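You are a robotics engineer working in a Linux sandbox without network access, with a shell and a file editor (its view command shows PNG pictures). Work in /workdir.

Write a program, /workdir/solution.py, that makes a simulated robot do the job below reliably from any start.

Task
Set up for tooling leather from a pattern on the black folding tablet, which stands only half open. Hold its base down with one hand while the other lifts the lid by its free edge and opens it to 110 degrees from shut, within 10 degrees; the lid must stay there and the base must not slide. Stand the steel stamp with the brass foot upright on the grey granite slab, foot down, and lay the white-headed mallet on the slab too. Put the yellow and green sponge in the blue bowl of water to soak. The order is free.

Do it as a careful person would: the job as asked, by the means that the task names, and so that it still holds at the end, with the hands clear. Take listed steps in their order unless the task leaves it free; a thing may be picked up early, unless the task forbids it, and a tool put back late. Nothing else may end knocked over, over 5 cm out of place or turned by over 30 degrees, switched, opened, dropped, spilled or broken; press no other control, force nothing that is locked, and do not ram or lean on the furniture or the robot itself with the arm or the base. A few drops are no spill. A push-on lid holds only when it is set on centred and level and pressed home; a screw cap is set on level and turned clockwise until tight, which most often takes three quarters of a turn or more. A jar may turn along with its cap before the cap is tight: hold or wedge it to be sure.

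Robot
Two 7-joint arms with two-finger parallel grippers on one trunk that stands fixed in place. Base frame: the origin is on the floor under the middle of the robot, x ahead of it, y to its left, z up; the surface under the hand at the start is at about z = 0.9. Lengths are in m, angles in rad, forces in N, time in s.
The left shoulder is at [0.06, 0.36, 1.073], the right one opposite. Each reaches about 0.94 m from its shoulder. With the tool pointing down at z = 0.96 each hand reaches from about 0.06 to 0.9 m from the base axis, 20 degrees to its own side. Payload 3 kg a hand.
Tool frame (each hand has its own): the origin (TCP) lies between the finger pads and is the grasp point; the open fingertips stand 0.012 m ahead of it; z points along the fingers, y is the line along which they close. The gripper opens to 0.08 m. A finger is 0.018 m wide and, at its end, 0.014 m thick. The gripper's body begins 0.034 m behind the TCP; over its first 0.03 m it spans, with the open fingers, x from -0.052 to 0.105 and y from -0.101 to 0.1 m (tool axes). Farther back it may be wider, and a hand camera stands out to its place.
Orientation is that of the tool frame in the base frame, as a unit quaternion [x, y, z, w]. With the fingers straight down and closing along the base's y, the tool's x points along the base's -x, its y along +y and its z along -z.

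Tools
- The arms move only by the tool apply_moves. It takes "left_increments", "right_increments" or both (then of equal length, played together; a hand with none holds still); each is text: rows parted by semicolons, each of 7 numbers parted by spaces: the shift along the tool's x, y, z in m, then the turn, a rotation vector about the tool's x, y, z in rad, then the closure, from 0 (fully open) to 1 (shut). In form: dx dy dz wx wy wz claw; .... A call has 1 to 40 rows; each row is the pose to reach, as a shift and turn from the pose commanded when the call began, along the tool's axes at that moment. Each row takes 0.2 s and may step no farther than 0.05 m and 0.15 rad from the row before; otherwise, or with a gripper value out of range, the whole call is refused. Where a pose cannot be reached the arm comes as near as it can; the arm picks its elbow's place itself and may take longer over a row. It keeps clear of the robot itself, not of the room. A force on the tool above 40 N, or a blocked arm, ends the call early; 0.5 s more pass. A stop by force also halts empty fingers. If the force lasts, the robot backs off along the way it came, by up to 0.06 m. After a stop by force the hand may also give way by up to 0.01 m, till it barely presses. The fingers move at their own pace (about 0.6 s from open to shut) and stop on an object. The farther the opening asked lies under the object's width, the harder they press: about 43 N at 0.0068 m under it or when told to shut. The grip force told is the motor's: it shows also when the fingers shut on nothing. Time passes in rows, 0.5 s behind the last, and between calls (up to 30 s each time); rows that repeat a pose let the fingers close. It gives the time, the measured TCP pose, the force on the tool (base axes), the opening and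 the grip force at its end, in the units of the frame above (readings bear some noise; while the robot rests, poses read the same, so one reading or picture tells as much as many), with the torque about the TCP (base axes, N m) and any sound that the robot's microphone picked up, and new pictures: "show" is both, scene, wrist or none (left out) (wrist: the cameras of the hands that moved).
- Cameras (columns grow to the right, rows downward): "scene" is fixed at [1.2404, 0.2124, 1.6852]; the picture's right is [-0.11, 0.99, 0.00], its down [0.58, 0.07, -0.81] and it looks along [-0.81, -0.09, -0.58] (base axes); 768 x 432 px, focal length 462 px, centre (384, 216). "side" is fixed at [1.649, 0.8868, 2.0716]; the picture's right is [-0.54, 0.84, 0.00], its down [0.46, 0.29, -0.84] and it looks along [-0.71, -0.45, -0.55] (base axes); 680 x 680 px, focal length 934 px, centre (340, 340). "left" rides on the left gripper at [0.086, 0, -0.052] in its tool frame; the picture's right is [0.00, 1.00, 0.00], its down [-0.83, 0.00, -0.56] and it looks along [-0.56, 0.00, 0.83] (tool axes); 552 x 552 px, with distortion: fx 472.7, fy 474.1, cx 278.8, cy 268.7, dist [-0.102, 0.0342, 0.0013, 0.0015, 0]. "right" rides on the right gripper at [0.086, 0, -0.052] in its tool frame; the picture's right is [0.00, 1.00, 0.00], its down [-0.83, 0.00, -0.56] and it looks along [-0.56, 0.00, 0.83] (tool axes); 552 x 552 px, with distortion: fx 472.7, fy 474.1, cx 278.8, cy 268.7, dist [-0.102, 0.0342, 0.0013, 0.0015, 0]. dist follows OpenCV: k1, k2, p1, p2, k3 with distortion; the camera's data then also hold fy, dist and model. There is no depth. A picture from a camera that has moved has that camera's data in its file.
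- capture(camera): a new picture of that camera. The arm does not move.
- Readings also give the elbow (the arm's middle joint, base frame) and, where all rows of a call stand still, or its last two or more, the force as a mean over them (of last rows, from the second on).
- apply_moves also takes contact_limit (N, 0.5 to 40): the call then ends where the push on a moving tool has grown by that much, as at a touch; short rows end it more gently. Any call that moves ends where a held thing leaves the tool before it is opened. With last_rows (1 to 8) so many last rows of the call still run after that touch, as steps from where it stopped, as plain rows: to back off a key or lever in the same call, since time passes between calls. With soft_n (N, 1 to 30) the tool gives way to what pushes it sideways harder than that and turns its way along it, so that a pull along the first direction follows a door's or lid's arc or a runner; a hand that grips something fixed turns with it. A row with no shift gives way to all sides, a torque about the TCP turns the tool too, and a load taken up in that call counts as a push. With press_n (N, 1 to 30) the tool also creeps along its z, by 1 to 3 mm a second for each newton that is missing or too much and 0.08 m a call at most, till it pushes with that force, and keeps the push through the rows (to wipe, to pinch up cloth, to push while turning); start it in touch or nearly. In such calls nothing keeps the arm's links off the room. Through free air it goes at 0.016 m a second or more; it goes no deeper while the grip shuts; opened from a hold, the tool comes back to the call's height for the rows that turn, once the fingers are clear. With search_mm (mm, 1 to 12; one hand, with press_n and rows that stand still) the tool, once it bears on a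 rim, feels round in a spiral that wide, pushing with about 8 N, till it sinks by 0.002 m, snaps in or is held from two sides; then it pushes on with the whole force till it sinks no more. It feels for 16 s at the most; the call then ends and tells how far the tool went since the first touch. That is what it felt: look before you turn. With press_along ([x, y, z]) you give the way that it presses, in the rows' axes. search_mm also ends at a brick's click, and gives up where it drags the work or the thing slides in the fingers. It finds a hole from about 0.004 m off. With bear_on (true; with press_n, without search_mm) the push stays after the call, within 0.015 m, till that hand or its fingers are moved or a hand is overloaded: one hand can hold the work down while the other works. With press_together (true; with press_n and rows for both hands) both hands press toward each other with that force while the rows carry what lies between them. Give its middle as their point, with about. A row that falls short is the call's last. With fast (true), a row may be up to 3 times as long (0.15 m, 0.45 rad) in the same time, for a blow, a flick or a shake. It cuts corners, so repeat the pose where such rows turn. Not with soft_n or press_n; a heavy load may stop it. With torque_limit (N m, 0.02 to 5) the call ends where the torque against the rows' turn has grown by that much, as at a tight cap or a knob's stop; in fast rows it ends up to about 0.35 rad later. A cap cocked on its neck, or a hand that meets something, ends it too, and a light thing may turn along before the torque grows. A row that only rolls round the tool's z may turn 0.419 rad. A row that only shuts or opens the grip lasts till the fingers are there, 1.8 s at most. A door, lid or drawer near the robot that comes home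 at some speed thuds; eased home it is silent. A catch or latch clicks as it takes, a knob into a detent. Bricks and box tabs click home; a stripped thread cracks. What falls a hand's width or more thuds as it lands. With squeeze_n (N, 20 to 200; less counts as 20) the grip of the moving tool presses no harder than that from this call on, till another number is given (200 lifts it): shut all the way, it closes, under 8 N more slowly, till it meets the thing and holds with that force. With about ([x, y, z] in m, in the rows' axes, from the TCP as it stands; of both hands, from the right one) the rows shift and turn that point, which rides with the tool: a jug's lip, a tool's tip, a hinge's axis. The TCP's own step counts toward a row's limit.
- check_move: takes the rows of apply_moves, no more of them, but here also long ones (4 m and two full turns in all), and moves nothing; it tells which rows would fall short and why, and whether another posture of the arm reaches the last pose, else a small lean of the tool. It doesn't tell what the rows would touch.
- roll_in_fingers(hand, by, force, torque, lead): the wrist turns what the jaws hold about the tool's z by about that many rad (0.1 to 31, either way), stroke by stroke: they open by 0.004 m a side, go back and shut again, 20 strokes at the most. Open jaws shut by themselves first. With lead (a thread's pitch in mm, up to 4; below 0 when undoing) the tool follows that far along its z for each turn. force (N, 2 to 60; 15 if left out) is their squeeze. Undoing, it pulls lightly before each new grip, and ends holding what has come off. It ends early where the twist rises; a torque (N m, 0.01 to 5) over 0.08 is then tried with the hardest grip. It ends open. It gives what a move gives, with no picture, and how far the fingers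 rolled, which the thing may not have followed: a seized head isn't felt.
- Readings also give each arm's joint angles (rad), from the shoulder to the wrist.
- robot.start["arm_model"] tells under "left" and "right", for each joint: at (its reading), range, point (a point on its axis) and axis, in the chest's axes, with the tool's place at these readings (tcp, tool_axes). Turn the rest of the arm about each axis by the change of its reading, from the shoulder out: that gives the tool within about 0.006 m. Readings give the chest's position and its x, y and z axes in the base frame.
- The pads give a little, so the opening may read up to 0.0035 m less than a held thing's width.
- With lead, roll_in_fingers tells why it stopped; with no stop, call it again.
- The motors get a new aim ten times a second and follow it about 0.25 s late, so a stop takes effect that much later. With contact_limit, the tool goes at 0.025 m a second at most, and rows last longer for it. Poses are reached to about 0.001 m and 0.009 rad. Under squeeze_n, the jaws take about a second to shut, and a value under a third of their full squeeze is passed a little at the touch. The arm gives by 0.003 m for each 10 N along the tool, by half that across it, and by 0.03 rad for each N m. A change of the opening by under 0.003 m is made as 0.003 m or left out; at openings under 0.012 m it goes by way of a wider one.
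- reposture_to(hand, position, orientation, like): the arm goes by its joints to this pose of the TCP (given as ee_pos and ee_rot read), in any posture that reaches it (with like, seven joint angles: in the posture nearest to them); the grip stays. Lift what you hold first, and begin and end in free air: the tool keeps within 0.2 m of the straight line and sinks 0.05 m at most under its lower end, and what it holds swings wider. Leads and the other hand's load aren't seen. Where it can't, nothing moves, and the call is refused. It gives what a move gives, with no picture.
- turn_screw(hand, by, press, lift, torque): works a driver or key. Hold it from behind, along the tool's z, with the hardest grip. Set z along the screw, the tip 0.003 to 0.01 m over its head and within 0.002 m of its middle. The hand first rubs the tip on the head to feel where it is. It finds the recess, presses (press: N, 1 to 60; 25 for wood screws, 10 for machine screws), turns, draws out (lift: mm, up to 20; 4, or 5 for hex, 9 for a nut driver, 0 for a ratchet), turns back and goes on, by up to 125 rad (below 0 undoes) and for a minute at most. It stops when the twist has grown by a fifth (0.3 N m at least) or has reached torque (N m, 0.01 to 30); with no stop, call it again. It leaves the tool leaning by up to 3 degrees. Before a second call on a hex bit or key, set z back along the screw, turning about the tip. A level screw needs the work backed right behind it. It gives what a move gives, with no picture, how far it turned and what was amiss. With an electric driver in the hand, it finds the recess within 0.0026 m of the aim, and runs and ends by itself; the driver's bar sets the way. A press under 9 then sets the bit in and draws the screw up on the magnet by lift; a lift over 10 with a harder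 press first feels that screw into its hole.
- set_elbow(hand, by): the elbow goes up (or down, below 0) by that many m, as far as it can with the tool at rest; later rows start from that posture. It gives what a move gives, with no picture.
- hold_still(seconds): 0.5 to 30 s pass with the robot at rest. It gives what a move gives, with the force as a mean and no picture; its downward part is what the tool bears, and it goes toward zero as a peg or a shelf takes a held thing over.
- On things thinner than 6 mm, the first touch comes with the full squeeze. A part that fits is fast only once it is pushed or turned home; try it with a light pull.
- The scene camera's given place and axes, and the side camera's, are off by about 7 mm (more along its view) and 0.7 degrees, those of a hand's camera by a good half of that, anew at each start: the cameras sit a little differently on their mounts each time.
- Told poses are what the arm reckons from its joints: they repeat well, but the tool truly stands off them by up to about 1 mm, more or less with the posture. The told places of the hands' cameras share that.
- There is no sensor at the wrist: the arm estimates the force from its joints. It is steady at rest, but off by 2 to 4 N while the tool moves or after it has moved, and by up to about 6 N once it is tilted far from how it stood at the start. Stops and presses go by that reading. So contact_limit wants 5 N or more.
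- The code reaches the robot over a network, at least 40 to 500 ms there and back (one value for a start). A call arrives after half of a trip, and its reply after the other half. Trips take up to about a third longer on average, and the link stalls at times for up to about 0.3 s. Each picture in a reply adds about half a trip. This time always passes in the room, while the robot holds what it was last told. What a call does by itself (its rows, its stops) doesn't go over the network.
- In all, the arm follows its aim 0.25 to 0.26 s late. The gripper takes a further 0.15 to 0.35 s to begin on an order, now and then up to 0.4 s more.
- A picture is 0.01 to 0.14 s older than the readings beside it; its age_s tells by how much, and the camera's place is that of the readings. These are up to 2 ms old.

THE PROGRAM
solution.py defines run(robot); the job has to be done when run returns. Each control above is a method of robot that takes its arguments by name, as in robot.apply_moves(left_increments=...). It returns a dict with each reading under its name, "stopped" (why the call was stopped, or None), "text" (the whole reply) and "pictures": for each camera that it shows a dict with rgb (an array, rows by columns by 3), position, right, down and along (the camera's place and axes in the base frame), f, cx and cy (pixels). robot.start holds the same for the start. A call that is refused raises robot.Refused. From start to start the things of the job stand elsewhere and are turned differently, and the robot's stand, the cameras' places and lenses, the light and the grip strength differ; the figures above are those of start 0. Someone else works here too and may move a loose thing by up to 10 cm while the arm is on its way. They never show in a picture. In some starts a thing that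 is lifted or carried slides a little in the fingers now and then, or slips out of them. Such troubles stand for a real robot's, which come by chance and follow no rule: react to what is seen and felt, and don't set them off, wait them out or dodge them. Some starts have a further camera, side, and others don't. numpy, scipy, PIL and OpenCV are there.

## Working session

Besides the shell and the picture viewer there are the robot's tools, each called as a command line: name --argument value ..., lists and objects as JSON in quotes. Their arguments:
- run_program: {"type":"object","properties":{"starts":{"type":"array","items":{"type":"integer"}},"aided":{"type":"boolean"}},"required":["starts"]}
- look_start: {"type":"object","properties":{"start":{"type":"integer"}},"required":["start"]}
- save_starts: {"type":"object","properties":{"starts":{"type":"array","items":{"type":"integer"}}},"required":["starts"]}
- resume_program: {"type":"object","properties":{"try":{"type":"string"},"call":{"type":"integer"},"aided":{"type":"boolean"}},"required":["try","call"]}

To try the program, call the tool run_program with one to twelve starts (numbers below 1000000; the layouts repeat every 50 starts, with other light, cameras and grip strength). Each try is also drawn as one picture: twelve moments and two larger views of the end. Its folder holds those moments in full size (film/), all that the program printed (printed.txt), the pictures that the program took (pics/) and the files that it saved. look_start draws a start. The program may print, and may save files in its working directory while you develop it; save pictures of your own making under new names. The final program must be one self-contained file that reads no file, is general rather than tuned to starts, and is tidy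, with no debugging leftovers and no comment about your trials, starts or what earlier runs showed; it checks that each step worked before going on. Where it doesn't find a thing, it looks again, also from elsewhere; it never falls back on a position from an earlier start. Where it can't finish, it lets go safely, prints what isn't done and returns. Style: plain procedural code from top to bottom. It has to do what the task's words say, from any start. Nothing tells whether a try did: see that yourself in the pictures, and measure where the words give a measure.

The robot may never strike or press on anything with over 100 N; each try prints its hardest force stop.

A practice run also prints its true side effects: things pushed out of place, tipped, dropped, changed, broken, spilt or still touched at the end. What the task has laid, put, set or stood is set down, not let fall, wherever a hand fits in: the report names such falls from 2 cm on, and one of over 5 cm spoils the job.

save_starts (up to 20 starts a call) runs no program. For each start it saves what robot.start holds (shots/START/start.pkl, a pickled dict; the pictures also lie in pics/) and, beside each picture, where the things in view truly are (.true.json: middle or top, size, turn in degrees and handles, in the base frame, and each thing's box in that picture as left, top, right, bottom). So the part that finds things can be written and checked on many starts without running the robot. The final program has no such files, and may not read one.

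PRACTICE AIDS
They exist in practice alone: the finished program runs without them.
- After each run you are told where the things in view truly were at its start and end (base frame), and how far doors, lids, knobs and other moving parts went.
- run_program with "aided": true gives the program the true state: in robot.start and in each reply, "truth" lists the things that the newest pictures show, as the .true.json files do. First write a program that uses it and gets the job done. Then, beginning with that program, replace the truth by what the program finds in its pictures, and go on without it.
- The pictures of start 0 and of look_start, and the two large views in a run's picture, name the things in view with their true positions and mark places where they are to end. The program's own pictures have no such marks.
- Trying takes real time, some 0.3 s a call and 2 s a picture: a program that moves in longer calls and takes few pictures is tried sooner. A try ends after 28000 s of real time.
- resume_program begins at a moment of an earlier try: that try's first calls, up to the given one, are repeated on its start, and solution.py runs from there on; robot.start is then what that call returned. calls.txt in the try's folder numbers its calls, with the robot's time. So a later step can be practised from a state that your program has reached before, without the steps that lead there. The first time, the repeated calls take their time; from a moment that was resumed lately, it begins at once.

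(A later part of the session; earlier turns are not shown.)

run_program --starts '[103,104,106,107,108,109]'

```text
start 103: the program ran to its end; ended at 482 s after 259 calls; force stops 0; side effects: none; picture: runs/029_start103/film.png
truly, at the start (base frame, m): keyboard tablet middle [0.37, -0.109, 0.913], turned -3.0 degrees; tablet lid middle [0.368, -0.15, 1.02], turned to 59.8 degrees (shut 0.0, open 126.0); rosette stamp middle [0.395, 0.046, 0.949], turned -65.0 degrees; granite tooling slab top [0.655, 0.275, 0.94], turned -90.0 degrees; tooling mallet middle [0.59, -0.131, 0.919], turned -91.0 degrees; casing sponge middle [0.404, -0.588, 0.916]; casing bowl middle [0.336, 0.531, 0.929], turned 146.0 degrees; crystal stopper middle [0.782, -0.572, 1.107], turned -47.0 degrees; granite tooling slab middle [0.655, 0.275, 0.92], turned -90.0 degrees; felt buffing block middle [0.625, 0.065, 0.916], turned -15.0 degrees; one key middle [0.474, -0.127, 0.913], slid to -0.0 (shut 0.0, open 0.002); two key middle [0.457, -0.126, 0.913], slid to -0.0 (shut 0.0, open 0.002); tab key middle [0.474, -0.109, 0.913], slid to -0.0 (shut 0.0, open 0.002)
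truly, at the end (base frame, m): keyboard tablet middle [0.37, -0.11, 0.913], turned -3.0 degrees; tablet lid middle [0.361, -0.247, 1.029], turned to 109.9 degrees (shut 0.0, open 126.0); rosette stamp middle [0.588, 0.273, 0.989], turned -61.0 degrees; granite tooling slab top [0.655, 0.275, 0.94], turned -90.0 degrees; tooling mallet middle [0.713, 0.277, 0.959], turned -100.0 degrees; casing sponge middle [0.336, 0.531, 0.941]; casing bowl middle [0.336, 0.531, 0.929], turned 146.0 degrees; crystal stopper middle [0.782, -0.572, 1.107], turned -47.0 degrees
truly, parts that move: tablet lid turns from 0 (shut) to 126 (open) degrees: 59.8 at the start, 59.6 to 109.9 on the way, 109.9 at the end; one key slides from 0 (shut) to 2 (open) mm: -0 at the start, -0 to -0 on the way, -0 at the end; two key slides from 0 (shut) to 2 (open) mm: -0 at the start, -0 to -0 on the way, -0 at the end; tab key slides from 0 (shut) to 2 (open) mm: -0 at the start, -0 to -0 on the way, -0 at the end; caps key slides from 0 (shut) to 2 (open) mm: -0 at the start, -0 to -0 on the way, -0 at the end; shift key slides from 0 (shut) to 2 (open) mm: -0 at the start, -0 to -0 on the way, -0 at the end; q key slides from 0 (shut) to 2 (open) mm: -0 at the start, -0 to -0 on the way, -0 at the end; function key slides from 0 (shut) to 2 (open) mm: -0 at the start, -0 to -0 on the way, -0 at the end

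start 104: the program ran to its end; ended at 355 s after 191 calls; force stops 0; side effects: none; picture: runs/029_start104/film.png
truly, at the start (base frame, m): keyboard tablet middle [0.425, 0.014, 0.913], turned -96.0 degrees; tablet lid middle [0.384, 0.018, 1.02], turned to 59.8 degrees (shut 0.0, open 126.0); rosette stamp middle [0.469, 0.203, 0.949], turned -32.0 degrees; granite tooling slab top [0.705, 0.325, 0.94], turned -90.0 degrees; tooling mallet middle [0.7, -0.09, 0.919], turned -49.0 degrees; casing sponge middle [0.41, -0.24, 0.916]; casing bowl middle [0.39, 0.469, 0.929], turned 52.0 degrees; function key middle [0.474, -0.097, 0.913], slid to -0.0 (shut 0.0, open 0.002); shift key middle [0.457, -0.087, 0.913], slid to -0.0 (shut 0.0, open 0.002); control key middle [0.476, -0.08, 0.913], slid to -0.0 (shut 0.0, open 0.002); caps key middle [0.438, -0.089, 0.913], slid to -0.0 (shut 0.0, open 0.002); alt key middle [0.477, -0.063, 0.913], slid to -0.0 (shut 0.0, open 0.002); z key middle [0.459, -0.061, 0.913], slid to -0.0 (shut 0.0, open 0.002); a key middle [0.44, -0.067, 0.913], slid to -0.0 (shut 0.0, open 0.002); tab key middle [0.42, -0.09, 0.913], slid to -0.0 (shut 0.0, open 0.002); q key middle [0.422, -0.071, 0.913], slid to -0.0 (shut 0.0, open 0.002)
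truly, at the end (base frame, m): keyboard tablet middle [0.425, 0.014, 0.913], turned -96.0 degrees; tablet lid middle [0.287, 0.028, 1.029], turned to 110.3 degrees (shut 0.0, open 126.0); rosette stamp middle [0.638, 0.326, 0.989], turned -44.0 degrees; granite tooling slab top [0.705, 0.325, 0.94], turned -90.0 degrees; tooling mallet middle [0.763, 0.329, 0.959], turned -99.0 degrees; casing sponge middle [0.389, 0.468, 0.94]; casing bowl middle [0.39, 0.469, 0.929], turned 52.0 degrees
truly, parts that move: tablet lid turns from 0 (shut) to 126 (open) degrees: 59.8 at the start, 59.6 to 110.3 on the way, 110.3 at the end; function key slides from 0 (shut) to 2 (open) mm: -0 at the start, -0 to -0 on the way, -0 at the end; shift key slides from 0 (shut) to 2 (open) mm: -0 at the start, -0 to -0 on the way, -0 at the end; control key slides from 0 (shut) to 2 (open) mm: -0 at the start, -0 to -0 on the way, -0 at the end; caps key slides from 0 (shut) to 2 (open) mm: -0 at the start, -0 to -0 on the way, -0 at the end; alt key slides from 0 (shut) to 2 (open) mm: -0 at the start, -0 to -0 on the way, -0 at the end; z key slides from 0 (shut) to 2 (open) mm: -0 at the start, -0 to -0 on the way, -0 at the end; a key slides from 0 (shut) to 2 (open) mm: -0 at the start, -0 to -0 on the way, -0 at the end

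start 106: the program ran to its end; ended at 451 s after 228 calls; force stops 0; side effects: none; picture: runs/029_start106/film.png
truly, at the start (base frame, m): keyboard tablet middle [0.379, -0.041, 0.913], turned -106.0 degrees; tablet lid middle [0.339, -0.03, 1.02], turned to 59.8 degrees (shut 0.0, open 126.0); rosette stamp middle [0.316, 0.267, 0.949], turned -52.0 degrees; granite tooling slab top [0.655, 0.275, 0.94], turned -90.0 degrees; tooling mallet middle [0.652, -0.192, 0.919], turned -94.0 degrees; casing sponge middle [0.396, -0.588, 0.916]; casing bowl middle [0.344, 0.526, 0.929], turned -130.0 degrees; command key middle [0.423, -0.107, 0.913], slid to -0.0 (shut 0.0, open 0.002); space key middle [0.437, -0.056, 0.913], slid to -0.0 (shut 0.0, open 0.002); shift key middle [0.393, -0.145, 0.913], slid to -0.0 (shut 0.0, open 0.002); caps key middle [0.375, -0.145, 0.913], slid to -0.0 (shut 0.0, open 0.002); backward arrow key middle [0.456, 0.01, 0.913], slid to -0.0 (shut 0.0, open 0.002); down arrow key middle [0.461, 0.027, 0.913], slid to -0.0 (shut 0.0, open 0.002); up arrow key middle [0.442, 0.029, 0.913], slid to -0.0 (shut 0.0, open 0.002); forward arrow key middle [0.465, 0.044, 0.913], slid to -0.0 (shut 0.0, open 0.002); slash key middle [0.447, 0.047, 0.913], slid to -0.0 (shut 0.0, open 0.002)
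truly, at the end (base frame, m): keyboard tablet middle [0.379, -0.041, 0.913], turned -106.0 degrees; tablet lid middle [0.245, -0.003, 1.029], turned to 110.5 degrees (shut 0.0, open 126.0); rosette stamp middle [0.718, 0.324, 0.989], turned -56.0 degrees; granite tooling slab top [0.655, 0.275, 0.94], turned -90.0 degrees; tooling mallet middle [0.595, 0.278, 0.959], turned -80.0 degrees; casing sponge middle [0.344, 0.526, 0.942]; casing bowl middle [0.344, 0.526, 0.929], turned -130.0 degrees; crystal stopper middle [0.782, -0.572, 1.107], turned -47.0 degrees
truly, parts that move: tablet lid turns from 0 (shut) to 126 (open) degrees: 59.8 at the start, 59.6 to 110.5 on the way, 110.5 at the end; command key slides from 0 (shut) to 2 (open) mm: -0 at the start, -0 to -0 on the way, -0 at the end; space key slides from 0 (shut) to 2 (open) mm: -0 at the start, -0 to -0 on the way, -0 at the end; shift key slides from 0 (shut) to 2 (open) mm: -0 at the start, -0 to -0 on the way, -0 at the end; caps key slides from 0 (shut) to 2 (open) mm: -0 at the start, -0 to -0 on the way, -0 at the end; backward arrow key slides from 0 (shut) to 2 (open) mm: -0 at the start, -0 to -0 on the way, -0 at the end; down arrow key slides from 0 (shut) to 2 (open) mm: -0 at the start, -0 to -0 on the way, -0 at the end; up arrow key slides from 0 (shut) to 2 (open) mm: -0 at the start, -0 to -0 on the way, -0 at the end

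start 107: the program ran to its end; ended at 403 s after 222 calls; force stops 0; side effects: none; picture: runs/029_start107/film.png
truly, at the start (base frame, m): keyboard tablet middle [0.35, -0.1, 0.913], turned -90.0 degrees; tablet lid middle [0.309, -0.1, 1.02], turned to 59.8 degrees (shut 0.0, open 126.0); rosette stamp middle [0.277, 0.173, 0.949], turned 117.0 degrees; granite tooling slab top [0.605, 0.275, 0.94], turned -90.0 degrees; tooling mallet middle [0.614, -0.171, 0.919], turned -110.0 degrees; casing sponge middle [0.349, -0.311, 0.916]; casing bowl middle [0.407, 0.434, 0.929], turned -168.0 degrees; glass cleaner trigger middle [0.874, 0.305, 1.08], turned to -0.0 degrees (shut 0.0, open 20.0); granite tooling slab middle [0.605, 0.275, 0.92], turned -90.0 degrees; lid middle [0.925, 0.195, 1.139], turned -80.0 degrees; alt key middle [0.41, -0.171, 0.913], slid to -0.0 (shut 0.0, open 0.002); command key middle [0.41, -0.152, 0.913], slid to -0.0 (shut 0.0, open 0.002); control key middle [0.41, -0.188, 0.913], slid to -0.0 (shut 0.0, open 0.002); function key middle [0.41, -0.205, 0.913], slid to -0.0 (shut 0.0, open 0.002); space key middle [0.41, -0.099, 0.913], slid to -0.0 (shut 0.0, open 0.002); z key middle [0.392, -0.171, 0.913], slid to -0.0 (shut 0.0, open 0.002)
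truly, at the end (base frame, m): keyboard tablet middle [0.35, -0.1, 0.913], turned -90.0 degrees; tablet lid middle [0.212, -0.1, 1.029], turned to 110.4 degrees (shut 0.0, open 126.0); rosette stamp middle [0.538, 0.175, 0.989], turned 128.0 degrees; granite tooling slab top [0.605, 0.275, 0.94], turned -90.0 degrees; tooling mallet middle [0.663, 0.278, 0.959], turned -100.0 degrees; casing sponge middle [0.407, 0.433, 0.943]; casing bowl middle [0.407, 0.434, 0.929], turned -168.0 degrees; crystal stopper middle [0.732, -0.572, 1.107], turned -47.0 degrees
truly, parts that move: tablet lid turns from 0 (shut) to 126 (open) degrees: 59.8 at the start, 59.6 to 110.4 on the way, 110.4 at the end; glass cleaner trigger turns from 0 (shut) to 20 (open) degrees: -0 at the start, -0 to -0 on the way, -0 at the end; alt key slides from 0 (shut) to 2 (open) mm: -0 at the start, -0 to -0 on the way, -0 at the end; command key slides from 0 (shut) to 2 (open) mm: -0 at the start, -0 to -0 on the way, -0 at the end; control key slides from 0 (shut) to 2 (open) mm: -0 at the start, -0 to -0 on the way, -0 at the end; function key slides from 0 (shut) to 2 (open) mm: -0 at the start, -0 to -0 on the way, -0 at the end; space key slides from 0 (shut) to 2 (open) mm: -0 at the start, -0 to -0 on the way, -0 at the end; z key slides from 0 (shut) to 2 (open) mm: -0 at the start, -0 to -0 on the way, -0 at the end

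start 108: the program ran to its end; ended at 427 s after 225 calls; force stops 0; side effects: none; picture: runs/029_start108/film.png
truly, at the start (base frame, m): keyboard tablet middle [0.35, -0.1, 0.913], turned -90.0 degrees; tablet lid middle [0.309, -0.1, 1.02], turned to 59.8 degrees (shut 0.0, open 126.0); rosette stamp middle [0.323, 0.193, 0.949], turned 48.0 degrees; granite tooling slab top [0.605, 0.275, 0.94], turned -90.0 degrees; tooling mallet middle [0.632, -0.179, 0.919], turned 67.0 degrees; casing sponge middle [0.438, -0.609, 0.916]; casing bowl middle [0.348, 0.488, 0.929], turned -99.0 degrees; function key middle [0.41, -0.205, 0.913], slid to -0.0 (shut 0.0, open 0.002); control key middle [0.41, -0.188, 0.913], slid to -0.0 (shut 0.0, open 0.002); alt key middle [0.41, -0.171, 0.913], slid to -0.0 (shut 0.0, open 0.002); command key middle [0.41, -0.152, 0.913], slid to -0.0 (shut 0.0, open 0.002); shift key middle [0.392, -0.197, 0.913], slid to -0.0 (shut 0.0, open 0.002); z key middle [0.392, -0.171, 0.913], slid to -0.0 (shut 0.0, open 0.002); c key middle [0.392, -0.136, 0.913], slid to -0.0 (shut 0.0, open 0.002); caps key middle [0.374, -0.201, 0.913], slid to -0.0 (shut 0.0, open 0.002); a key middle [0.374, -0.179, 0.913], slid to -0.0 (shut 0.0, open 0.002)
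truly, at the end (base frame, m): keyboard tablet middle [0.35, -0.1, 0.913], turned -90.0 degrees; tablet lid middle [0.212, -0.1, 1.029], turned to 110.2 degrees (shut 0.0, open 126.0); rosette stamp middle [0.54, 0.175, 0.989], turned 54.0 degrees; granite tooling slab top [0.605, 0.275, 0.94], turned -90.0 degrees; tooling mallet middle [0.664, 0.274, 0.959], turned 100.0 degrees; casing sponge middle [0.348, 0.488, 0.943]; casing bowl middle [0.348, 0.488, 0.929], turned -99.0 degrees; crystal stopper middle [0.732, -0.572, 1.107], turned -47.0 degrees
truly, parts that move: tablet lid turns from 0 (shut) to 126 (open) degrees: 59.8 at the start, 59.3 to 110.2 on the way, 110.2 at the end; function key slides from 0 (shut) to 2 (open) mm: -0 at the start, -0 to -0 on the way, -0 at the end; control key slides from 0 (shut) to 2 (open) mm: -0 at the start, -0 to -0 on the way, -0 at the end; alt key slides from 0 (shut) to 2 (open) mm: -0 at the start, -0 to -0 on the way, -0 at the end; command key slides from 0 (shut) to 2 (open) mm: -0 at the start, -0 to -0 on the way, -0 at the end; shift key slides from 0 (shut) to 2 (open) mm: -0 at the start, -0 to -0 on the way, -0 at the end; z key slides from 0 (shut) to 2 (open) mm: -0 at the start, -0 to -0 on the way, -0 at the end; c key slides from 0 (shut) to 2 (open) mm: -0 at the start, -0 to -0 on the way, -0 at the end

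start 109: the program ran to its end; ended at 504 s after 255 calls; force stops 0; side effects: none; picture: runs/029_start109/film.png
truly, at the start (base frame, m): keyboard tablet middle [0.386, -0.132, 0.913], turned -92.0 degrees; tablet lid middle [0.345, -0.131, 1.02], turned to 59.8 degrees (shut 0.0, open 126.0); rosette stamp middle [0.344, 0.105, 0.949], turned 71.0 degrees; granite tooling slab top [0.655, 0.275, 0.94], turned -90.0 degrees; tooling mallet middle [0.669, -0.295, 0.919], turned -1.0 degrees; casing sponge middle [0.378, -0.549, 0.916]; casing bowl middle [0.413, 0.483, 0.929], turned 100.0 degrees; crystal stopper middle [0.782, -0.572, 1.107], turned -47.0 degrees; function key middle [0.443, -0.239, 0.913], slid to -0.0 (shut 0.0, open 0.002); control key middle [0.443, -0.222, 0.913], slid to -0.0 (shut 0.0, open 0.002); alt key middle [0.444, -0.205, 0.913], slid to -0.0 (shut 0.0, open 0.002)
truly, at the end (base frame, m): keyboard tablet middle [0.386, -0.132, 0.913], turned -92.0 degrees; tablet lid middle [0.248, -0.128, 1.029], turned to 110.2 degrees (shut 0.0, open 126.0); rosette stamp middle [0.59, 0.173, 0.989], turned 59.0 degrees; granite tooling slab top [0.655, 0.275, 0.94], turned -90.0 degrees; tooling mallet middle [0.712, 0.272, 0.959], turned 100.0 degrees; casing sponge middle [0.413, 0.482, 0.942]; casing bowl middle [0.413, 0.483, 0.929], turned 100.0 degrees; crystal stopper middle [0.782, -0.572, 1.107], turned -47.0 degrees
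truly, parts that move: tablet lid turns from 0 (shut) to 126 (open) degrees: 59.8 at the start, 59.2 to 110.2 on the way, 110.2 at the end; function key slides from 0 (shut) to 2 (open) mm: -0 at the start, -0 to -0 on the way, -0 at the end; control key slides from 0 (shut) to 2 (open) mm: -0 at the start, -0 to -0 on the way, -0 at the end; alt key slides from 0 (shut) to 2 (open) mm: -0 at the start, -0 to -0 on the way, -0 at the end; space key slides from 0 (shut) to 2 (open) mm: -0 at the start, -0 to -0 on the way, -0 at the end; option key slides from 0 (shut) to 2 (open) mm: -0 at the start, -0 to -0 on the way, -0 at the end; backward arrow key slides from 0 (shut) to 2 (open) mm: -0 at the start, -0 to -0 on the way, -0 at the end; n key slides from 0 (shut) to 2 (open) mm: -0 at the start, -0 to -0 on the way, -0 at the end
```

```bash
cd /workdir && for d in runs/029_start*; do echo "== $d"; head -c 900 $d/printed.txt; echo; done
```

```text
== runs/029_start103

== runs/029_start104

== runs/029_start106

== runs/029_start107

== runs/029_start108

== runs/029_start109
```

View /workdir/runs/029_start109/film.png

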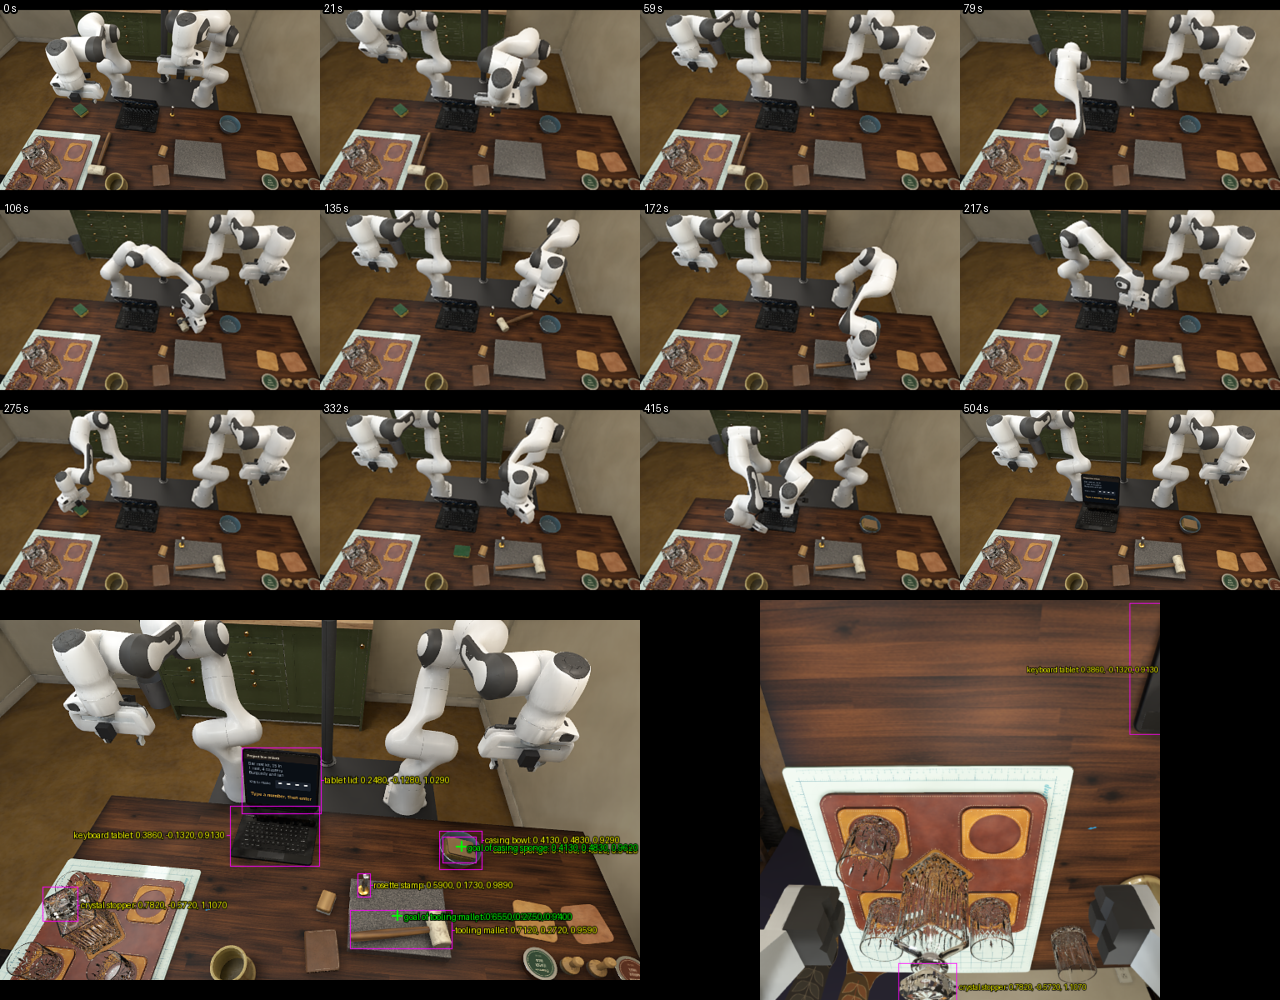

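View /workdir/runs/029_start103/film.png

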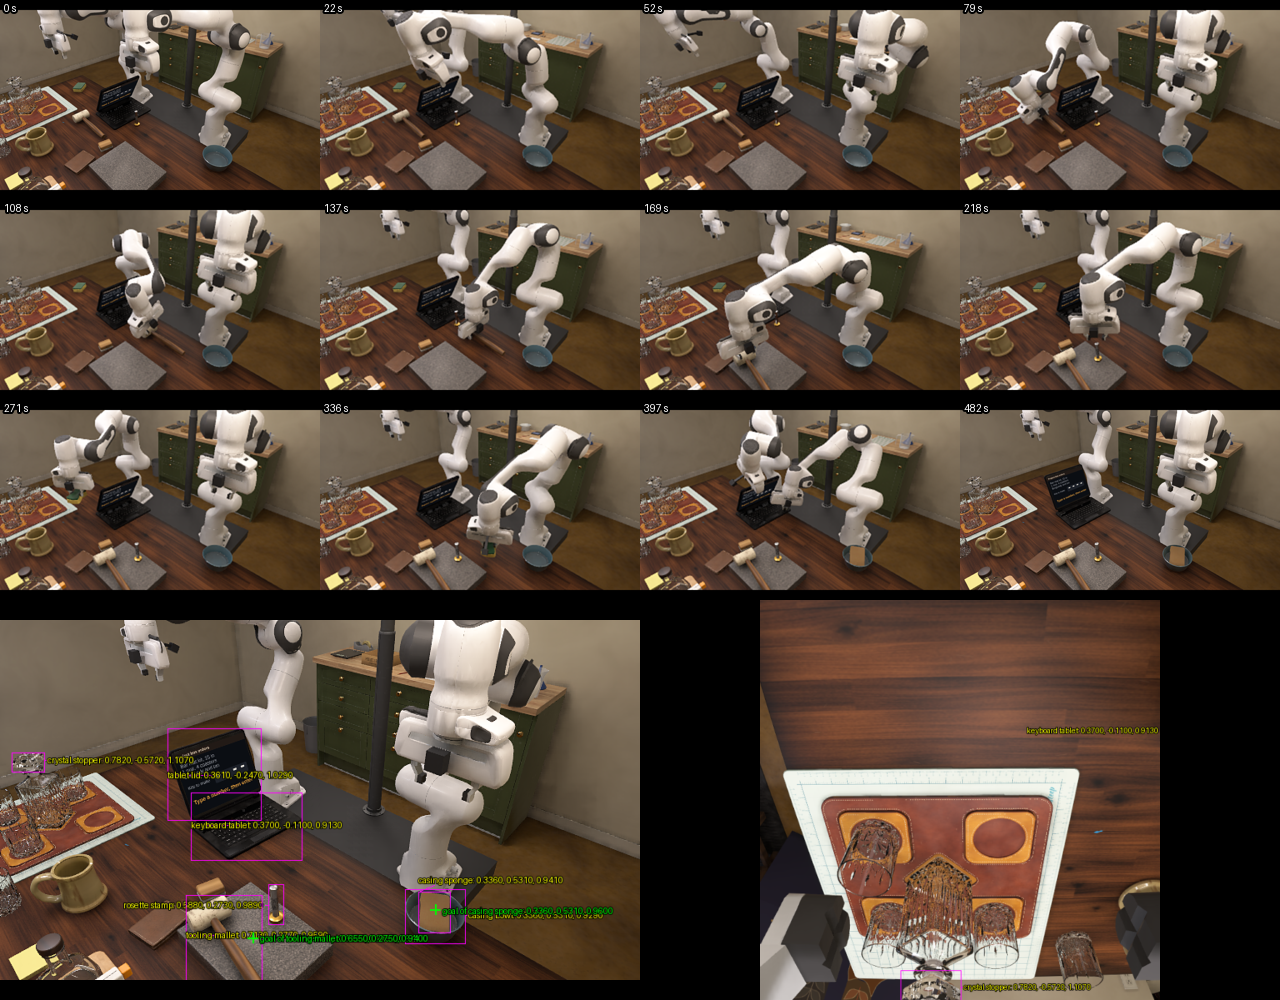

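```bash
cd /workdir && ls runs/029_start109/film runs/029_start109 | head -40; ls runs/029_start109/pics | tail -24
```

```text
runs/029_start109:
calls.txt
film
film.png
pics
printed.txt
solution.py

runs/029_start109/film:
00_0s.png
01_21s.png
02_59s.png
03_79s.png
04_106s.png
05_135s.png
06_172s.png
07_217s.png
08_275s.png
09_332s.png
10_415s.png
11_504s.png
264_left.json
264_left.png
267_right.json
267_right.png
270_left.json
270_left.png
272_right.json
272_right.png
275_left.json
275_left.png
277_right.json
277_right.png
280_left.json
280_left.png
282_right.json
282_right.png
285_left.json
285_left.png
288_right.json
288_right.png
291_left.json
291_left.png
293_right.json
293_right.png
```

run_program --starts '[1211,2318,3425,4532,5639,6746,7813,8920]'

```text
start 1211: the program ran to its end; ended at 358 s after 195 calls; force stops 0; side effects: none; picture: runs/030_start1211/film.png
truly, at the start (base frame, m): keyboard tablet middle [0.4, -0.15, 0.913], turned -90.0 degrees; tablet lid middle [0.359, -0.15, 1.02], turned to 59.8 degrees (shut 0.0, open 126.0); rosette stamp middle [0.391, 0.1, 0.949], turned 51.0 degrees; granite tooling slab top [0.655, 0.225, 0.94], turned -90.0 degrees; tooling mallet middle [0.681, -0.258, 0.919], turned -103.0 degrees; casing sponge middle [0.454, -0.528, 0.916]; casing bowl middle [0.457, 0.431, 0.929], turned 81.0 degrees; crystal stopper middle [0.782, -0.622, 1.107], turned -47.0 degrees; function key middle [0.46, -0.255, 0.913], slid to -0.0 (shut 0.0, open 0.002); leather coaster middle [0.68, -0.517, 0.911], turned -90.0 degrees; control key middle [0.46, -0.238, 0.913], slid to -0.0 (shut 0.0, open 0.002)
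truly, at the end (base frame, m): keyboard tablet middle [0.4, -0.15, 0.913], turned -90.0 degrees; tablet lid middle [0.262, -0.15, 1.029], turned to 110.3 degrees (shut 0.0, open 126.0); rosette stamp middle [0.717, 0.224, 0.989], turned 136.0 degrees; granite tooling slab top [0.655, 0.225, 0.94], turned -90.0 degrees; tooling mallet middle [0.593, 0.228, 0.959], turned -80.0 degrees; casing sponge middle [0.458, 0.431, 0.943]; casing bowl middle [0.457, 0.431, 0.929], turned 81.0 degrees
truly, parts that move: tablet lid turns from 0 (shut) to 126 (open) degrees: 59.8 at the start, 59.5 to 110.3 on the way, 110.3 at the end; function key slides from 0 (shut) to 2 (open) mm: -0 at the start, -0 to -0 on the way, -0 at the end; control key slides from 0 (shut) to 2 (open) mm: -0 at the start, -0 to -0 on the way, -0 at the end; option key slides from 0 (shut) to 2 (open) mm: -0 at the start, -0 to -0 on the way, -0 at the end; space key slides from 0 (shut) to 2 (open) mm: -0 at the start, -0 to -0 on the way, -0 at the end; backward arrow key slides from 0 (shut) to 2 (open) mm: -0 at the start, -0 to -0 on the way, -0 at the end; down arrow key slides from 0 (shut) to 2 (open) mm: -0 at the start, -0 to -0 on the way, -0 at the end; m key slides from 0 (shut) to 2 (open) mm: -0 at the start, -0 to -0 on the way, -0 at the end

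start 2318: the program ran to its end; ended at 398 s after 206 calls; force stops 0; side effects: none; picture: runs/030_start2318/film.png
truly, at the start (base frame, m): keyboard tablet middle [0.35, -0.1, 0.913], turned -90.0 degrees; tablet lid middle [0.309, -0.1, 1.02], turned to 59.8 degrees (shut 0.0, open 126.0); rosette stamp middle [0.269, 0.205, 0.949], turned -91.0 degrees; granite tooling slab top [0.605, 0.275, 0.94], turned -90.0 degrees; tooling mallet middle [0.669, -0.204, 0.919], turned -90.0 degrees; casing sponge middle [0.335, -0.34, 0.916]; casing bowl middle [0.351, 0.467, 0.929], turned -19.0 degrees; function key middle [0.41, -0.205, 0.913], slid to -0.0 (shut 0.0, open 0.002); control key middle [0.41, -0.188, 0.913], slid to -0.0 (shut 0.0, open 0.002); crystal stopper middle [0.732, -0.572, 1.107], turned -47.0 degrees; alt key middle [0.41, -0.171, 0.913], slid to -0.0 (shut 0.0, open 0.002); shift key middle [0.392, -0.197, 0.913], slid to -0.0 (shut 0.0, open 0.002); command key middle [0.41, -0.152, 0.913], slid to -0.0 (shut 0.0, open 0.002); z key middle [0.392, -0.171, 0.913], slid to -0.0 (shut 0.0, open 0.002); caps key middle [0.374, -0.201, 0.913], slid to -0.0 (shut 0.0, open 0.002); x key middle [0.392, -0.154, 0.913], slid to -0.0 (shut 0.0, open 0.002)
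truly, at the end (base frame, m): keyboard tablet middle [0.35, -0.1, 0.913], turned -90.0 degrees; tablet lid middle [0.212, -0.1, 1.029], turned to 110.4 degrees (shut 0.0, open 126.0); rosette stamp middle [0.67, 0.324, 0.989], turned -58.0 degrees; granite tooling slab top [0.605, 0.275, 0.94], turned -90.0 degrees; tooling mallet middle [0.545, 0.279, 0.959], turned -80.0 degrees; casing sponge middle [0.351, 0.468, 0.94]; casing bowl middle [0.351, 0.467, 0.929], turned -19.0 degrees; crystal stopper middle [0.732, -0.572, 1.107], turned -47.0 degrees
truly, parts that move: tablet lid turns from 0 (shut) to 126 (open) degrees: 59.8 at the start, 59.6 to 110.4 on the way, 110.4 at the end; function key slides from 0 (shut) to 2 (open) mm: -0 at the start, -0 to -0 on the way, -0 at the end; control key slides from 0 (shut) to 2 (open) mm: -0 at the start, -0 to -0 on the way, -0 at the end; alt key slides from 0 (shut) to 2 (open) mm: -0 at the start, -0 to -0 on the way, -0 at the end; shift key slides from 0 (shut) to 2 (open) mm: -0 at the start, -0 to -0 on the way, -0 at the end; command key slides from 0 (shut) to 2 (open) mm: -0 at the start, -0 to -0 on the way, -0 at the end; z key slides from 0 (shut) to 2 (open) mm: -0 at the start, -0 to -0 on the way, -0 at the end; caps key slides from 0 (shut) to 2 (open) mm: -0 at the start, -0 to -0 on the way, -0 at the end

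start 3425: the program ran to its end; ended at 433 s after 225 calls; force stops 0; side effects: none; picture: runs/030_start3425/film.png
truly, at the start (base frame, m): keyboard tablet middle [0.361, -0.112, 0.913], turned -79.0 degrees; tablet lid middle [0.321, -0.12, 1.02], turned to 59.8 degrees (shut 0.0, open 126.0); rosette stamp middle [0.481, 0.129, 0.949], turned -114.0 degrees; granite tooling slab top [0.655, 0.275, 0.94], turned -90.0 degrees; tooling mallet middle [0.713, -0.2, 0.919], turned -87.0 degrees; casing sponge middle [0.382, -0.465, 0.916]; casing bowl middle [0.436, 0.456, 0.929], turned 14.0 degrees; function key middle [0.44, -0.203, 0.913], slid to -0.0 (shut 0.0, open 0.002); control key middle [0.437, -0.187, 0.913], slid to -0.0 (shut 0.0, open 0.002); shift key middle [0.421, -0.199, 0.913], slid to -0.0 (shut 0.0, open 0.002); alt key middle [0.434, -0.17, 0.913], slid to -0.0 (shut 0.0, open 0.002); caps key middle [0.404, -0.206, 0.913], slid to -0.0 (shut 0.0, open 0.002); z key middle [0.416, -0.173, 0.913], slid to -0.0 (shut 0.0, open 0.002); a key middle [0.4, -0.185, 0.913], slid to -0.0 (shut 0.0, open 0.002); command key middle [0.43, -0.151, 0.913], slid to -0.0 (shut 0.0, open 0.002); x key middle [0.413, -0.156, 0.913], slid to -0.0 (shut 0.0, open 0.002)
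truly, at the end (base frame, m): keyboard tablet middle [0.361, -0.112, 0.913], turned -79.0 degrees; tablet lid middle [0.225, -0.139, 1.029], turned to 110.4 degrees (shut 0.0, open 126.0); rosette stamp middle [0.718, 0.274, 0.989], turned -71.0 degrees; granite tooling slab top [0.655, 0.275, 0.94], turned -90.0 degrees; tooling mallet middle [0.593, 0.277, 0.959], turned -80.0 degrees; casing sponge middle [0.436, 0.455, 0.943]; casing bowl middle [0.436, 0.456, 0.929], turned 14.0 degrees; crystal stopper middle [0.782, -0.572, 1.107], turned -47.0 degrees
truly, parts that move: tablet lid turns from 0 (shut) to 126 (open) degrees: 59.8 at the start, 59.2 to 110.4 on the way, 110.4 at the end; function key slides from 0 (shut) to 2 (open) mm: -0 at the start, -0 to -0 on the way, -0 at the end; control key slides from 0 (shut) to 2 (open) mm: -0 at the start, -0 to -0 on the way, -0 at the end; shift key slides from 0 (shut) to 2 (open) mm: -0 at the start, -0 to -0 on the way, -0 at the end; alt key slides from 0 (shut) to 2 (open) mm: -0 at the start, -0 to -0 on the way, -0 at the end; caps key slides from 0 (shut) to 2 (open) mm: -0 at the start, -0 to -0 on the way, -0 at the end; z key slides from 0 (shut) to 2 (open) mm: -0 at the start, -0 to -0 on the way, -0 at the end; a key slides from 0 (shut) to 2 (open) mm: -0 at the start, -0 to -0 on the way, -0 at the end

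start 4532: the program ran to its end; ended at 445 s after 228 calls; force stops 0; side effects: none; picture: runs/030_start4532/film.png
truly, at the start (base frame, m): keyboard tablet middle [0.43, -0.178, 0.913], turned -87.0 degrees; tablet lid middle [0.389, -0.181, 1.02], turned to 59.8 degrees (shut 0.0, open 126.0); rosette stamp middle [0.418, 0.156, 0.949], turned 154.0 degrees; granite tooling slab top [0.705, 0.225, 0.94], turned -90.0 degrees; tooling mallet middle [0.732, -0.254, 0.919], turned 89.0 degrees; casing sponge middle [0.455, -0.501, 0.916]; casing bowl middle [0.475, 0.327, 0.929], turned 124.0 degrees; function key middle [0.496, -0.279, 0.913], slid to -0.0 (shut 0.0, open 0.002); shift key middle [0.478, -0.272, 0.913], slid to -0.0 (shut 0.0, open 0.002); control key middle [0.495, -0.262, 0.913], slid to -0.0 (shut 0.0, open 0.002); caps key middle [0.46, -0.277, 0.913], slid to -0.0 (shut 0.0, open 0.002); tab key middle [0.442, -0.281, 0.913], slid to -0.0 (shut 0.0, open 0.002); alt key middle [0.494, -0.245, 0.913], slid to -0.0 (shut 0.0, open 0.002); z key middle [0.476, -0.246, 0.913], slid to -0.0 (shut 0.0, open 0.002); a key middle [0.458, -0.256, 0.913], slid to -0.0 (shut 0.0, open 0.002); one key middle [0.424, -0.284, 0.913], slid to -0.0 (shut 0.0, open 0.002)
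truly, at the end (base frame, m): keyboard tablet middle [0.43, -0.178, 0.913], turned -87.0 degrees; tablet lid middle [0.291, -0.187, 1.028], turned to 110.7 degrees (shut 0.0, open 126.0); rosette stamp middle [0.637, 0.124, 0.989], turned -161.0 degrees; granite tooling slab top [0.705, 0.225, 0.94], turned -90.0 degrees; tooling mallet middle [0.762, 0.222, 0.959], turned 100.0 degrees; casing sponge middle [0.475, 0.327, 0.94]; casing bowl middle [0.475, 0.327, 0.929], turned 124.0 degrees
truly, parts that move: tablet lid turns from 0 (shut) to 126 (open) degrees: 59.8 at the start, 59.5 to 110.7 on the way, 110.7 at the end; function key slides from 0 (shut) to 2 (open) mm: -0 at the start, -0 to -0 on the way, -0 at the end; shift key slides from 0 (shut) to 2 (open) mm: -0 at the start, -0 to -0 on the way, -0 at the end; control key slides from 0 (shut) to 2 (open) mm: -0 at the start, -0 to -0 on the way, -0 at the end; caps key slides from 0 (shut) to 2 (open) mm: -0 at the start, -0 to -0 on the way, -0 at the end; tab key slides from 0 (shut) to 2 (open) mm: -0 at the start, -0 to -0 on the way, -0 at the end; alt key slides from 0 (shut) to 2 (open) mm: -0 at the start, -0 to -0 on the way, -0 at the end; z key slides from 0 (shut) to 2 (open) mm: -0 at the start, -0 to -0 on the way, -0 at the end

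start 5639: the program ran to its end; ended at 487 s after 259 calls; force stops 0; side effects: none; picture: runs/030_start5639/film.png
truly, at the start (base frame, m): keyboard tablet middle [0.436, -0.082, 0.913], turned 91.0 degrees; tablet lid middle [0.477, -0.081, 1.02], turned to 59.8 degrees (shut 0.0, open 126.0); rosette stamp middle [0.529, 0.375, 0.949], turned -138.0 degrees; granite tooling slab top [0.705, 0.275, 0.94], turned -90.0 degrees; tooling mallet middle [0.736, -0.204, 0.919], turned -89.0 degrees; casing sponge middle [0.534, -0.323, 0.916]; casing bowl middle [0.392, 0.5, 0.929], turned -180.0 degrees; equals key middle [0.45, -0.166, 0.913], slid to -0.0 (shut 0.0, open 0.002); delete key middle [0.451, -0.185, 0.913], slid to -0.0 (shut 0.0, open 0.002); minus key middle [0.45, -0.149, 0.913], slid to -0.0 (shut 0.0, open 0.002); zero key middle [0.45, -0.131, 0.913], slid to -0.0 (shut 0.0, open 0.002); open bracket key middle [0.432, -0.17, 0.913], slid to -0.0 (shut 0.0, open 0.002); close bracket key middle [0.433, -0.187, 0.913], slid to -0.0 (shut 0.0, open 0.002); p key middle [0.432, -0.152, 0.913], slid to -0.0 (shut 0.0, open 0.002); nine key middle [0.449, -0.114, 0.913], slid to -0.0 (shut 0.0, open 0.002); o key middle [0.432, -0.135, 0.913], slid to -0.0 (shut 0.0, open 0.002)
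truly, at the end (base frame, m): keyboard tablet middle [0.436, -0.082, 0.913], turned 91.0 degrees; tablet lid middle [0.573, -0.079, 1.029], turned to 109.9 degrees (shut 0.0, open 126.0); rosette stamp middle [0.637, 0.273, 0.989], turned -146.0 degrees; granite tooling slab top [0.705, 0.275, 0.94], turned -90.0 degrees; tooling mallet middle [0.762, 0.28, 0.959], turned -100.0 degrees; casing sponge middle [0.392, 0.5, 0.941]; casing bowl middle [0.392, 0.5, 0.929], turned 180.0 degrees
truly, parts that move: tablet lid turns from 0 (shut) to 126 (open) degrees: 59.8 at the start, 59.5 to 109.9 on the way, 109.9 at the end; equals key slides from 0 (shut) to 2 (open) mm: -0 at the start, -0 to -0 on the way, -0 at the end; delete key slides from 0 (shut) to 2 (open) mm: -0 at the start, -0 to -0 on the way, -0 at the end; minus key slides from 0 (shut) to 2 (open) mm: -0 at the start, -0 to -0 on the way, -0 at the end; zero key slides from 0 (shut) to 2 (open) mm: -0 at the start, -0 to -0 on the way, -0 at the end; open bracket key slides from 0 (shut) to 2 (open) mm: -0 at the start, -0 to -0 on the way, -0 at the end; close bracket key slides from 0 (shut) to 2 (open) mm: -0 at the start, -0 to -0 on the way, -0 at the end; p key slides from 0 (shut) to 2 (open) mm: -0 at the start, -0 to -0 on the way, -0 at the end

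start 6746: the program ran to its end; ended at 502 s after 270 calls; force stops 0; side effects: none; picture: runs/030_start6746/film.png
truly, at the start (base frame, m): keyboard tablet middle [0.328, -0.04, 0.913], turned 6.0 degrees; tablet lid middle [0.332, -0.081, 1.02], turned to 59.8 degrees (shut 0.0, open 126.0); rosette stamp middle [0.309, 0.223, 0.949], turned 172.0 degrees; granite tooling slab top [0.605, 0.225, 0.94], turned -90.0 degrees; tooling mallet middle [0.666, -0.23, 0.919], turned -87.0 degrees; casing sponge middle [0.383, -0.468, 0.916]; casing bowl middle [0.355, 0.457, 0.929], turned 41.0 degrees; crystal stopper middle [0.732, -0.622, 1.107], turned -47.0 degrees
truly, at the end (base frame, m): keyboard tablet middle [0.328, -0.041, 0.913], turned 6.0 degrees; tablet lid middle [0.341, -0.178, 1.029], turned to 109.9 degrees (shut 0.0, open 126.0); rosette stamp middle [0.537, 0.325, 0.989], turned 107.0 degrees; granite tooling slab top [0.605, 0.225, 0.94], turned -90.0 degrees; tooling mallet middle [0.643, 0.228, 0.959], turned -100.0 degrees; casing sponge middle [0.354, 0.456, 0.943]; casing bowl middle [0.355, 0.457, 0.929], turned 41.0 degrees; crystal stopper middle [0.732, -0.622, 1.107], turned -47.0 degrees
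truly, parts that move: tablet lid turns from 0 (shut) to 126 (open) degrees: 59.8 at the start, 59.5 to 109.9 on the way, 109.9 at the end; escape key slides from 0 (shut) to 2 (open) mm: -0 at the start, -0 to -0 on the way, -0 at the end; one key slides from 0 (shut) to 2 (open) mm: -0 at the start, -0 to -0 on the way, -0 at the end; dim key slides from 0 (shut) to 2 (open) mm: -0 at the start, -0 to -0 on the way, -0 at the end; tab key slides from 0 (shut) to 2 (open) mm: -0 at the start, -0 to -0 on the way, -0 at the end; two key slides from 0 (shut) to 2 (open) mm: -0 at the start, -0 to -0 on the way, -0 at the end; q key slides from 0 (shut) to 2 (open) mm: -0 at the start, -0 to -0 on the way, -0 at the end; three key slides from 0 (shut) to 2 (open) mm: -0 at the start, -0 to -0 on the way, -0 at the end

start 7813: the program ran to its end; ended at 398 s after 195 calls; force stops 0; side effects: none; picture: runs/030_start7813/film.png
truly, at the start (base frame, m): keyboard tablet middle [0.375, -0.02, 0.913], turned -88.0 degrees; tablet lid middle [0.334, -0.021, 1.02], turned to 59.8 degrees (shut 0.0, open 126.0); rosette stamp middle [0.443, 0.198, 0.949], turned -63.0 degrees; granite tooling slab top [0.655, 0.275, 0.94], turned -90.0 degrees; tooling mallet middle [0.574, -0.272, 0.919], turned 3.0 degrees; casing sponge middle [0.383, -0.432, 0.916]; casing bowl middle [0.427, 0.37, 0.929], turned -144.0 degrees; granite tooling slab middle [0.655, 0.275, 0.92], turned -90.0 degrees; forward arrow key middle [0.432, 0.086, 0.913], slid to -0.0 (shut 0.0, open 0.002); slash key middle [0.414, 0.084, 0.913], slid to -0.0 (shut 0.0, open 0.002); down arrow key middle [0.433, 0.069, 0.913], slid to -0.0 (shut 0.0, open 0.002); felt buffing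 block middle [0.625, 0.065, 0.916], turned -15.0 degrees; up arrow key middle [0.415, 0.065, 0.913], slid to -0.0 (shut 0.0, open 0.002); enter key middle [0.396, 0.079, 0.913], slid to -0.0 (shut 0.0, open 0.002); backward arrow key middle [0.433, 0.052, 0.913], slid to -0.0 (shut 0.0, open 0.002); close bracket key middle [0.378, 0.085, 0.913], slid to -0.0 (shut 0.0, open 0.002)
truly, at the end (base frame, m): keyboard tablet middle [0.375, -0.02, 0.913], turned -88.0 degrees; tablet lid middle [0.237, -0.024, 1.029], turned to 110.2 degrees (shut 0.0, open 126.0); rosette stamp middle [0.718, 0.275, 0.989], turned -72.0 degrees; granite tooling slab top [0.655, 0.275, 0.94], turned -90.0 degrees; tooling mallet middle [0.594, 0.275, 0.959], turned -80.0 degrees; casing sponge middle [0.427, 0.371, 0.943]; casing bowl middle [0.427, 0.37, 0.929], turned -144.0 degrees; crystal stopper middle [0.782, -0.572, 1.107], turned -47.0 degrees
truly, parts that move: tablet lid turns from 0 (shut) to 126 (open) degrees: 59.8 at the start, 59.5 to 110.2 on the way, 110.2 at the end; forward arrow key slides from 0 (shut) to 2 (open) mm: -0 at the start, -0 to -0 on the way, -0 at the end; slash key slides from 0 (shut) to 2 (open) mm: -0 at the start, -0 to -0 on the way, -0 at the end; down arrow key slides from 0 (shut) to 2 (open) mm: -0 at the start, -0 to -0 on the way, -0 at the end; up arrow key slides from 0 (shut) to 2 (open) mm: -0 at the start, -0 to -0 on the way, -0 at the end; enter key slides from 0 (shut) to 2 (open) mm: -0 at the start, -0 to -0 on the way, -0 at the end; backward arrow key slides from 0 (shut) to 2 (open) mm: -0 at the start, -0 to -0 on the way, -0 at the end; close bracket key slides from 0 (shut) to 2 (open) mm: -0 at the start, -0 to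 -0 on the way, -0 at the end

start 8920: the program ran to its end; ended at 456 s after 225 calls; force stops 0; side effects: none; picture: runs/030_start8920/film.png
truly, at the start (base frame, m): keyboard tablet middle [0.4, -0.05, 0.913], turned -90.0 degrees; tablet lid middle [0.359, -0.05, 1.02], turned to 59.8 degrees (shut 0.0, open 126.0); rosette stamp middle [0.416, 0.275, 0.949], turned 152.0 degrees; granite tooling slab top [0.655, 0.325, 0.94], turned -90.0 degrees; tooling mallet middle [0.648, -0.088, 0.919], turned 52.0 degrees; casing sponge middle [0.457, -0.33, 0.916]; casing bowl middle [0.445, 0.578, 0.929], turned 114.0 degrees; command key middle [0.46, -0.102, 0.913], slid to -0.0 (shut 0.0, open 0.002); alt key middle [0.46, -0.121, 0.913], slid to -0.0 (shut 0.0, open 0.002); x key middle [0.442, -0.104, 0.913], slid to -0.0 (shut 0.0, open 0.002); c key middle [0.442, -0.086, 0.913], slid to -0.0 (shut 0.0, open 0.002); z key middle [0.442, -0.121, 0.913], slid to -0.0 (shut 0.0, open 0.002); control key middle [0.46, -0.138, 0.913], slid to -0.0 (shut 0.0, open 0.002); v key middle [0.442, -0.069, 0.913], slid to -0.0 (shut 0.0, open 0.002); d key middle [0.424, -0.095, 0.913], slid to -0.0 (shut 0.0, open 0.002); s key middle [0.424, -0.112, 0.913], slid to -0.0 (shut 0.0, open 0.002)
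truly, at the end (base frame, m): keyboard tablet middle [0.4, -0.05, 0.913], turned -90.0 degrees; tablet lid middle [0.261, -0.05, 1.029], turned to 110.4 degrees (shut 0.0, open 126.0); rosette stamp middle [0.589, 0.223, 0.989], turned 153.0 degrees; granite tooling slab top [0.655, 0.325, 0.94], turned -90.0 degrees; tooling mallet middle [0.712, 0.322, 0.959], turned 100.0 degrees; casing sponge middle [0.446, 0.578, 0.942]; casing bowl middle [0.445, 0.578, 0.929], turned 114.0 degrees; crystal stopper middle [0.782, -0.522, 1.107], turned -47.0 degrees
truly, parts that move: tablet lid turns from 0 (shut) to 126 (open) degrees: 59.8 at the start, 59.5 to 110.4 on the way, 110.4 at the end; command key slides from 0 (shut) to 2 (open) mm: -0 at the start, -0 to -0 on the way, -0 at the end; alt key slides from 0 (shut) to 2 (open) mm: -0 at the start, -0 to -0 on the way, -0 at the end; x key slides from 0 (shut) to 2 (open) mm: -0 at the start, -0 to -0 on the way, -0 at the end; c key slides from 0 (shut) to 2 (open) mm: -0 at the start, -0 to -0 on the way, -0 at the end; z key slides from 0 (shut) to 2 (open) mm: -0 at the start, -0 to -0 on the way, -0 at the end; control key slides from 0 (shut) to 2 (open) mm: -0 at the start, -0 to -0 on the way, -0 at the end; v key slides from 0 (shut) to 2 (open) mm: -0 at the start, -0 to -0 on the way, -0 at the end
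```

```bash
cd /workdir && for d in runs/028_start* runs/029_start* runs/030_start*; do echo "== $d: $(head -c 500 $d/printed.txt | tr '\n' '|')  thuds: $(grep -ci 'thud' $d/calls.txt) left-tool: $(grep -ci 'left the\|slipp' $d/calls.txt)"; done; head -c 900 runs/030_start6746/calls.txt; python3 - <<'E'
from PIL import Image
import glob
fs=sorted(glob.glob('/workdir/runs/029_start109/pics/*.png'))[-12:]
W=Image.new('RGB',(4*320,3*320))
for i,f in enumerate(fs):
    W.paste(Image.open(f).convert('RGB').resize((320,320)),((i%4)*320,(i//4)*320))
W.save('/workdir/dev/last109.png')
E
```

```text
== runs/028_start101:   thuds: 0 left-tool: 0
== runs/028_start102:   thuds: 0 left-tool: 0
== runs/028_start96:   thuds: 0 left-tool: 0
== runs/028_start97:   thuds: 0 left-tool: 0
== runs/028_start98:   thuds: 0 left-tool: 0
== runs/028_start99:   thuds: 0 left-tool: 0
== runs/029_start103:   thuds: 0 left-tool: 0
== runs/029_start104:   thuds: 0 left-tool: 0
== runs/029_start106:   thuds: 0 left-tool: 0
== runs/029_start107:   thuds: 0 left-tool: 0
== runs/029_start108:   thuds: 0 left-tool: 0
== runs/029_start109:   thuds: 0 left-tool: 0
== runs/030_start1211:   thuds: 0 left-tool: 0
== runs/030_start2318:   thuds: 0 left-tool: 0
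== runs/030_start3425:   thuds: 0 left-tool: 0
== runs/030_start4532:   thuds: 0 left-tool: 0
== runs/030_start5639:   thuds: 0 left-tool: 0
== runs/030_start6746:   thuds: 0 left-tool: 0
== runs/030_start7813:   thuds: 0 left-tool: 0
== runs/030_start8920:   thuds: 0 left-tool: 0
1 2.4 s apply_moves
2 3.5 s hold_still
3 3.5 s capture
4 4.7 s hold_still
5 4.7 s capture
6 8.0 s apply_moves
7 9.0 s hold_still
8 9.1 s capture
9 10.2 s hold_still
10 10.3 s capture
11 13.9 s apply_moves
12 15.0 s hold_still
13 15.0 s capture
14 16.1 s hold_still
15 16.2 s capture
16 19.8 s apply_moves
17 20.9 s hold_still
18 21.0 s capture
19 22.1 s hold_still
20 22.1 s capture
21 25.8 s apply_moves
22 26.8 s hold_still
23 26.9 s capture
24 28.0 s hold_still
25 28.1 s capture
26 31.7 s apply_moves
27 32.8 s hold_still
28 32.8 s capture
29 33.9 s hold_still
30 34.0 s capture
31 49.2 s apply_moves
32 51.0 s reposture_to
33 53.4 s apply_moves
34 54.6 s reposture_to
35 61.5 s apply_moves
36 62.6 s hold_still
37 62.6 s capture
38 65.0 s apply_moves
39 66.1 s hold_still
40 66.1 s capture
41 68.5 s apply_moves
42 70.0 s apply_moves
43 71.2 s hold_still
44 72.3 s hold_still
45 72.4 s capture
4
```

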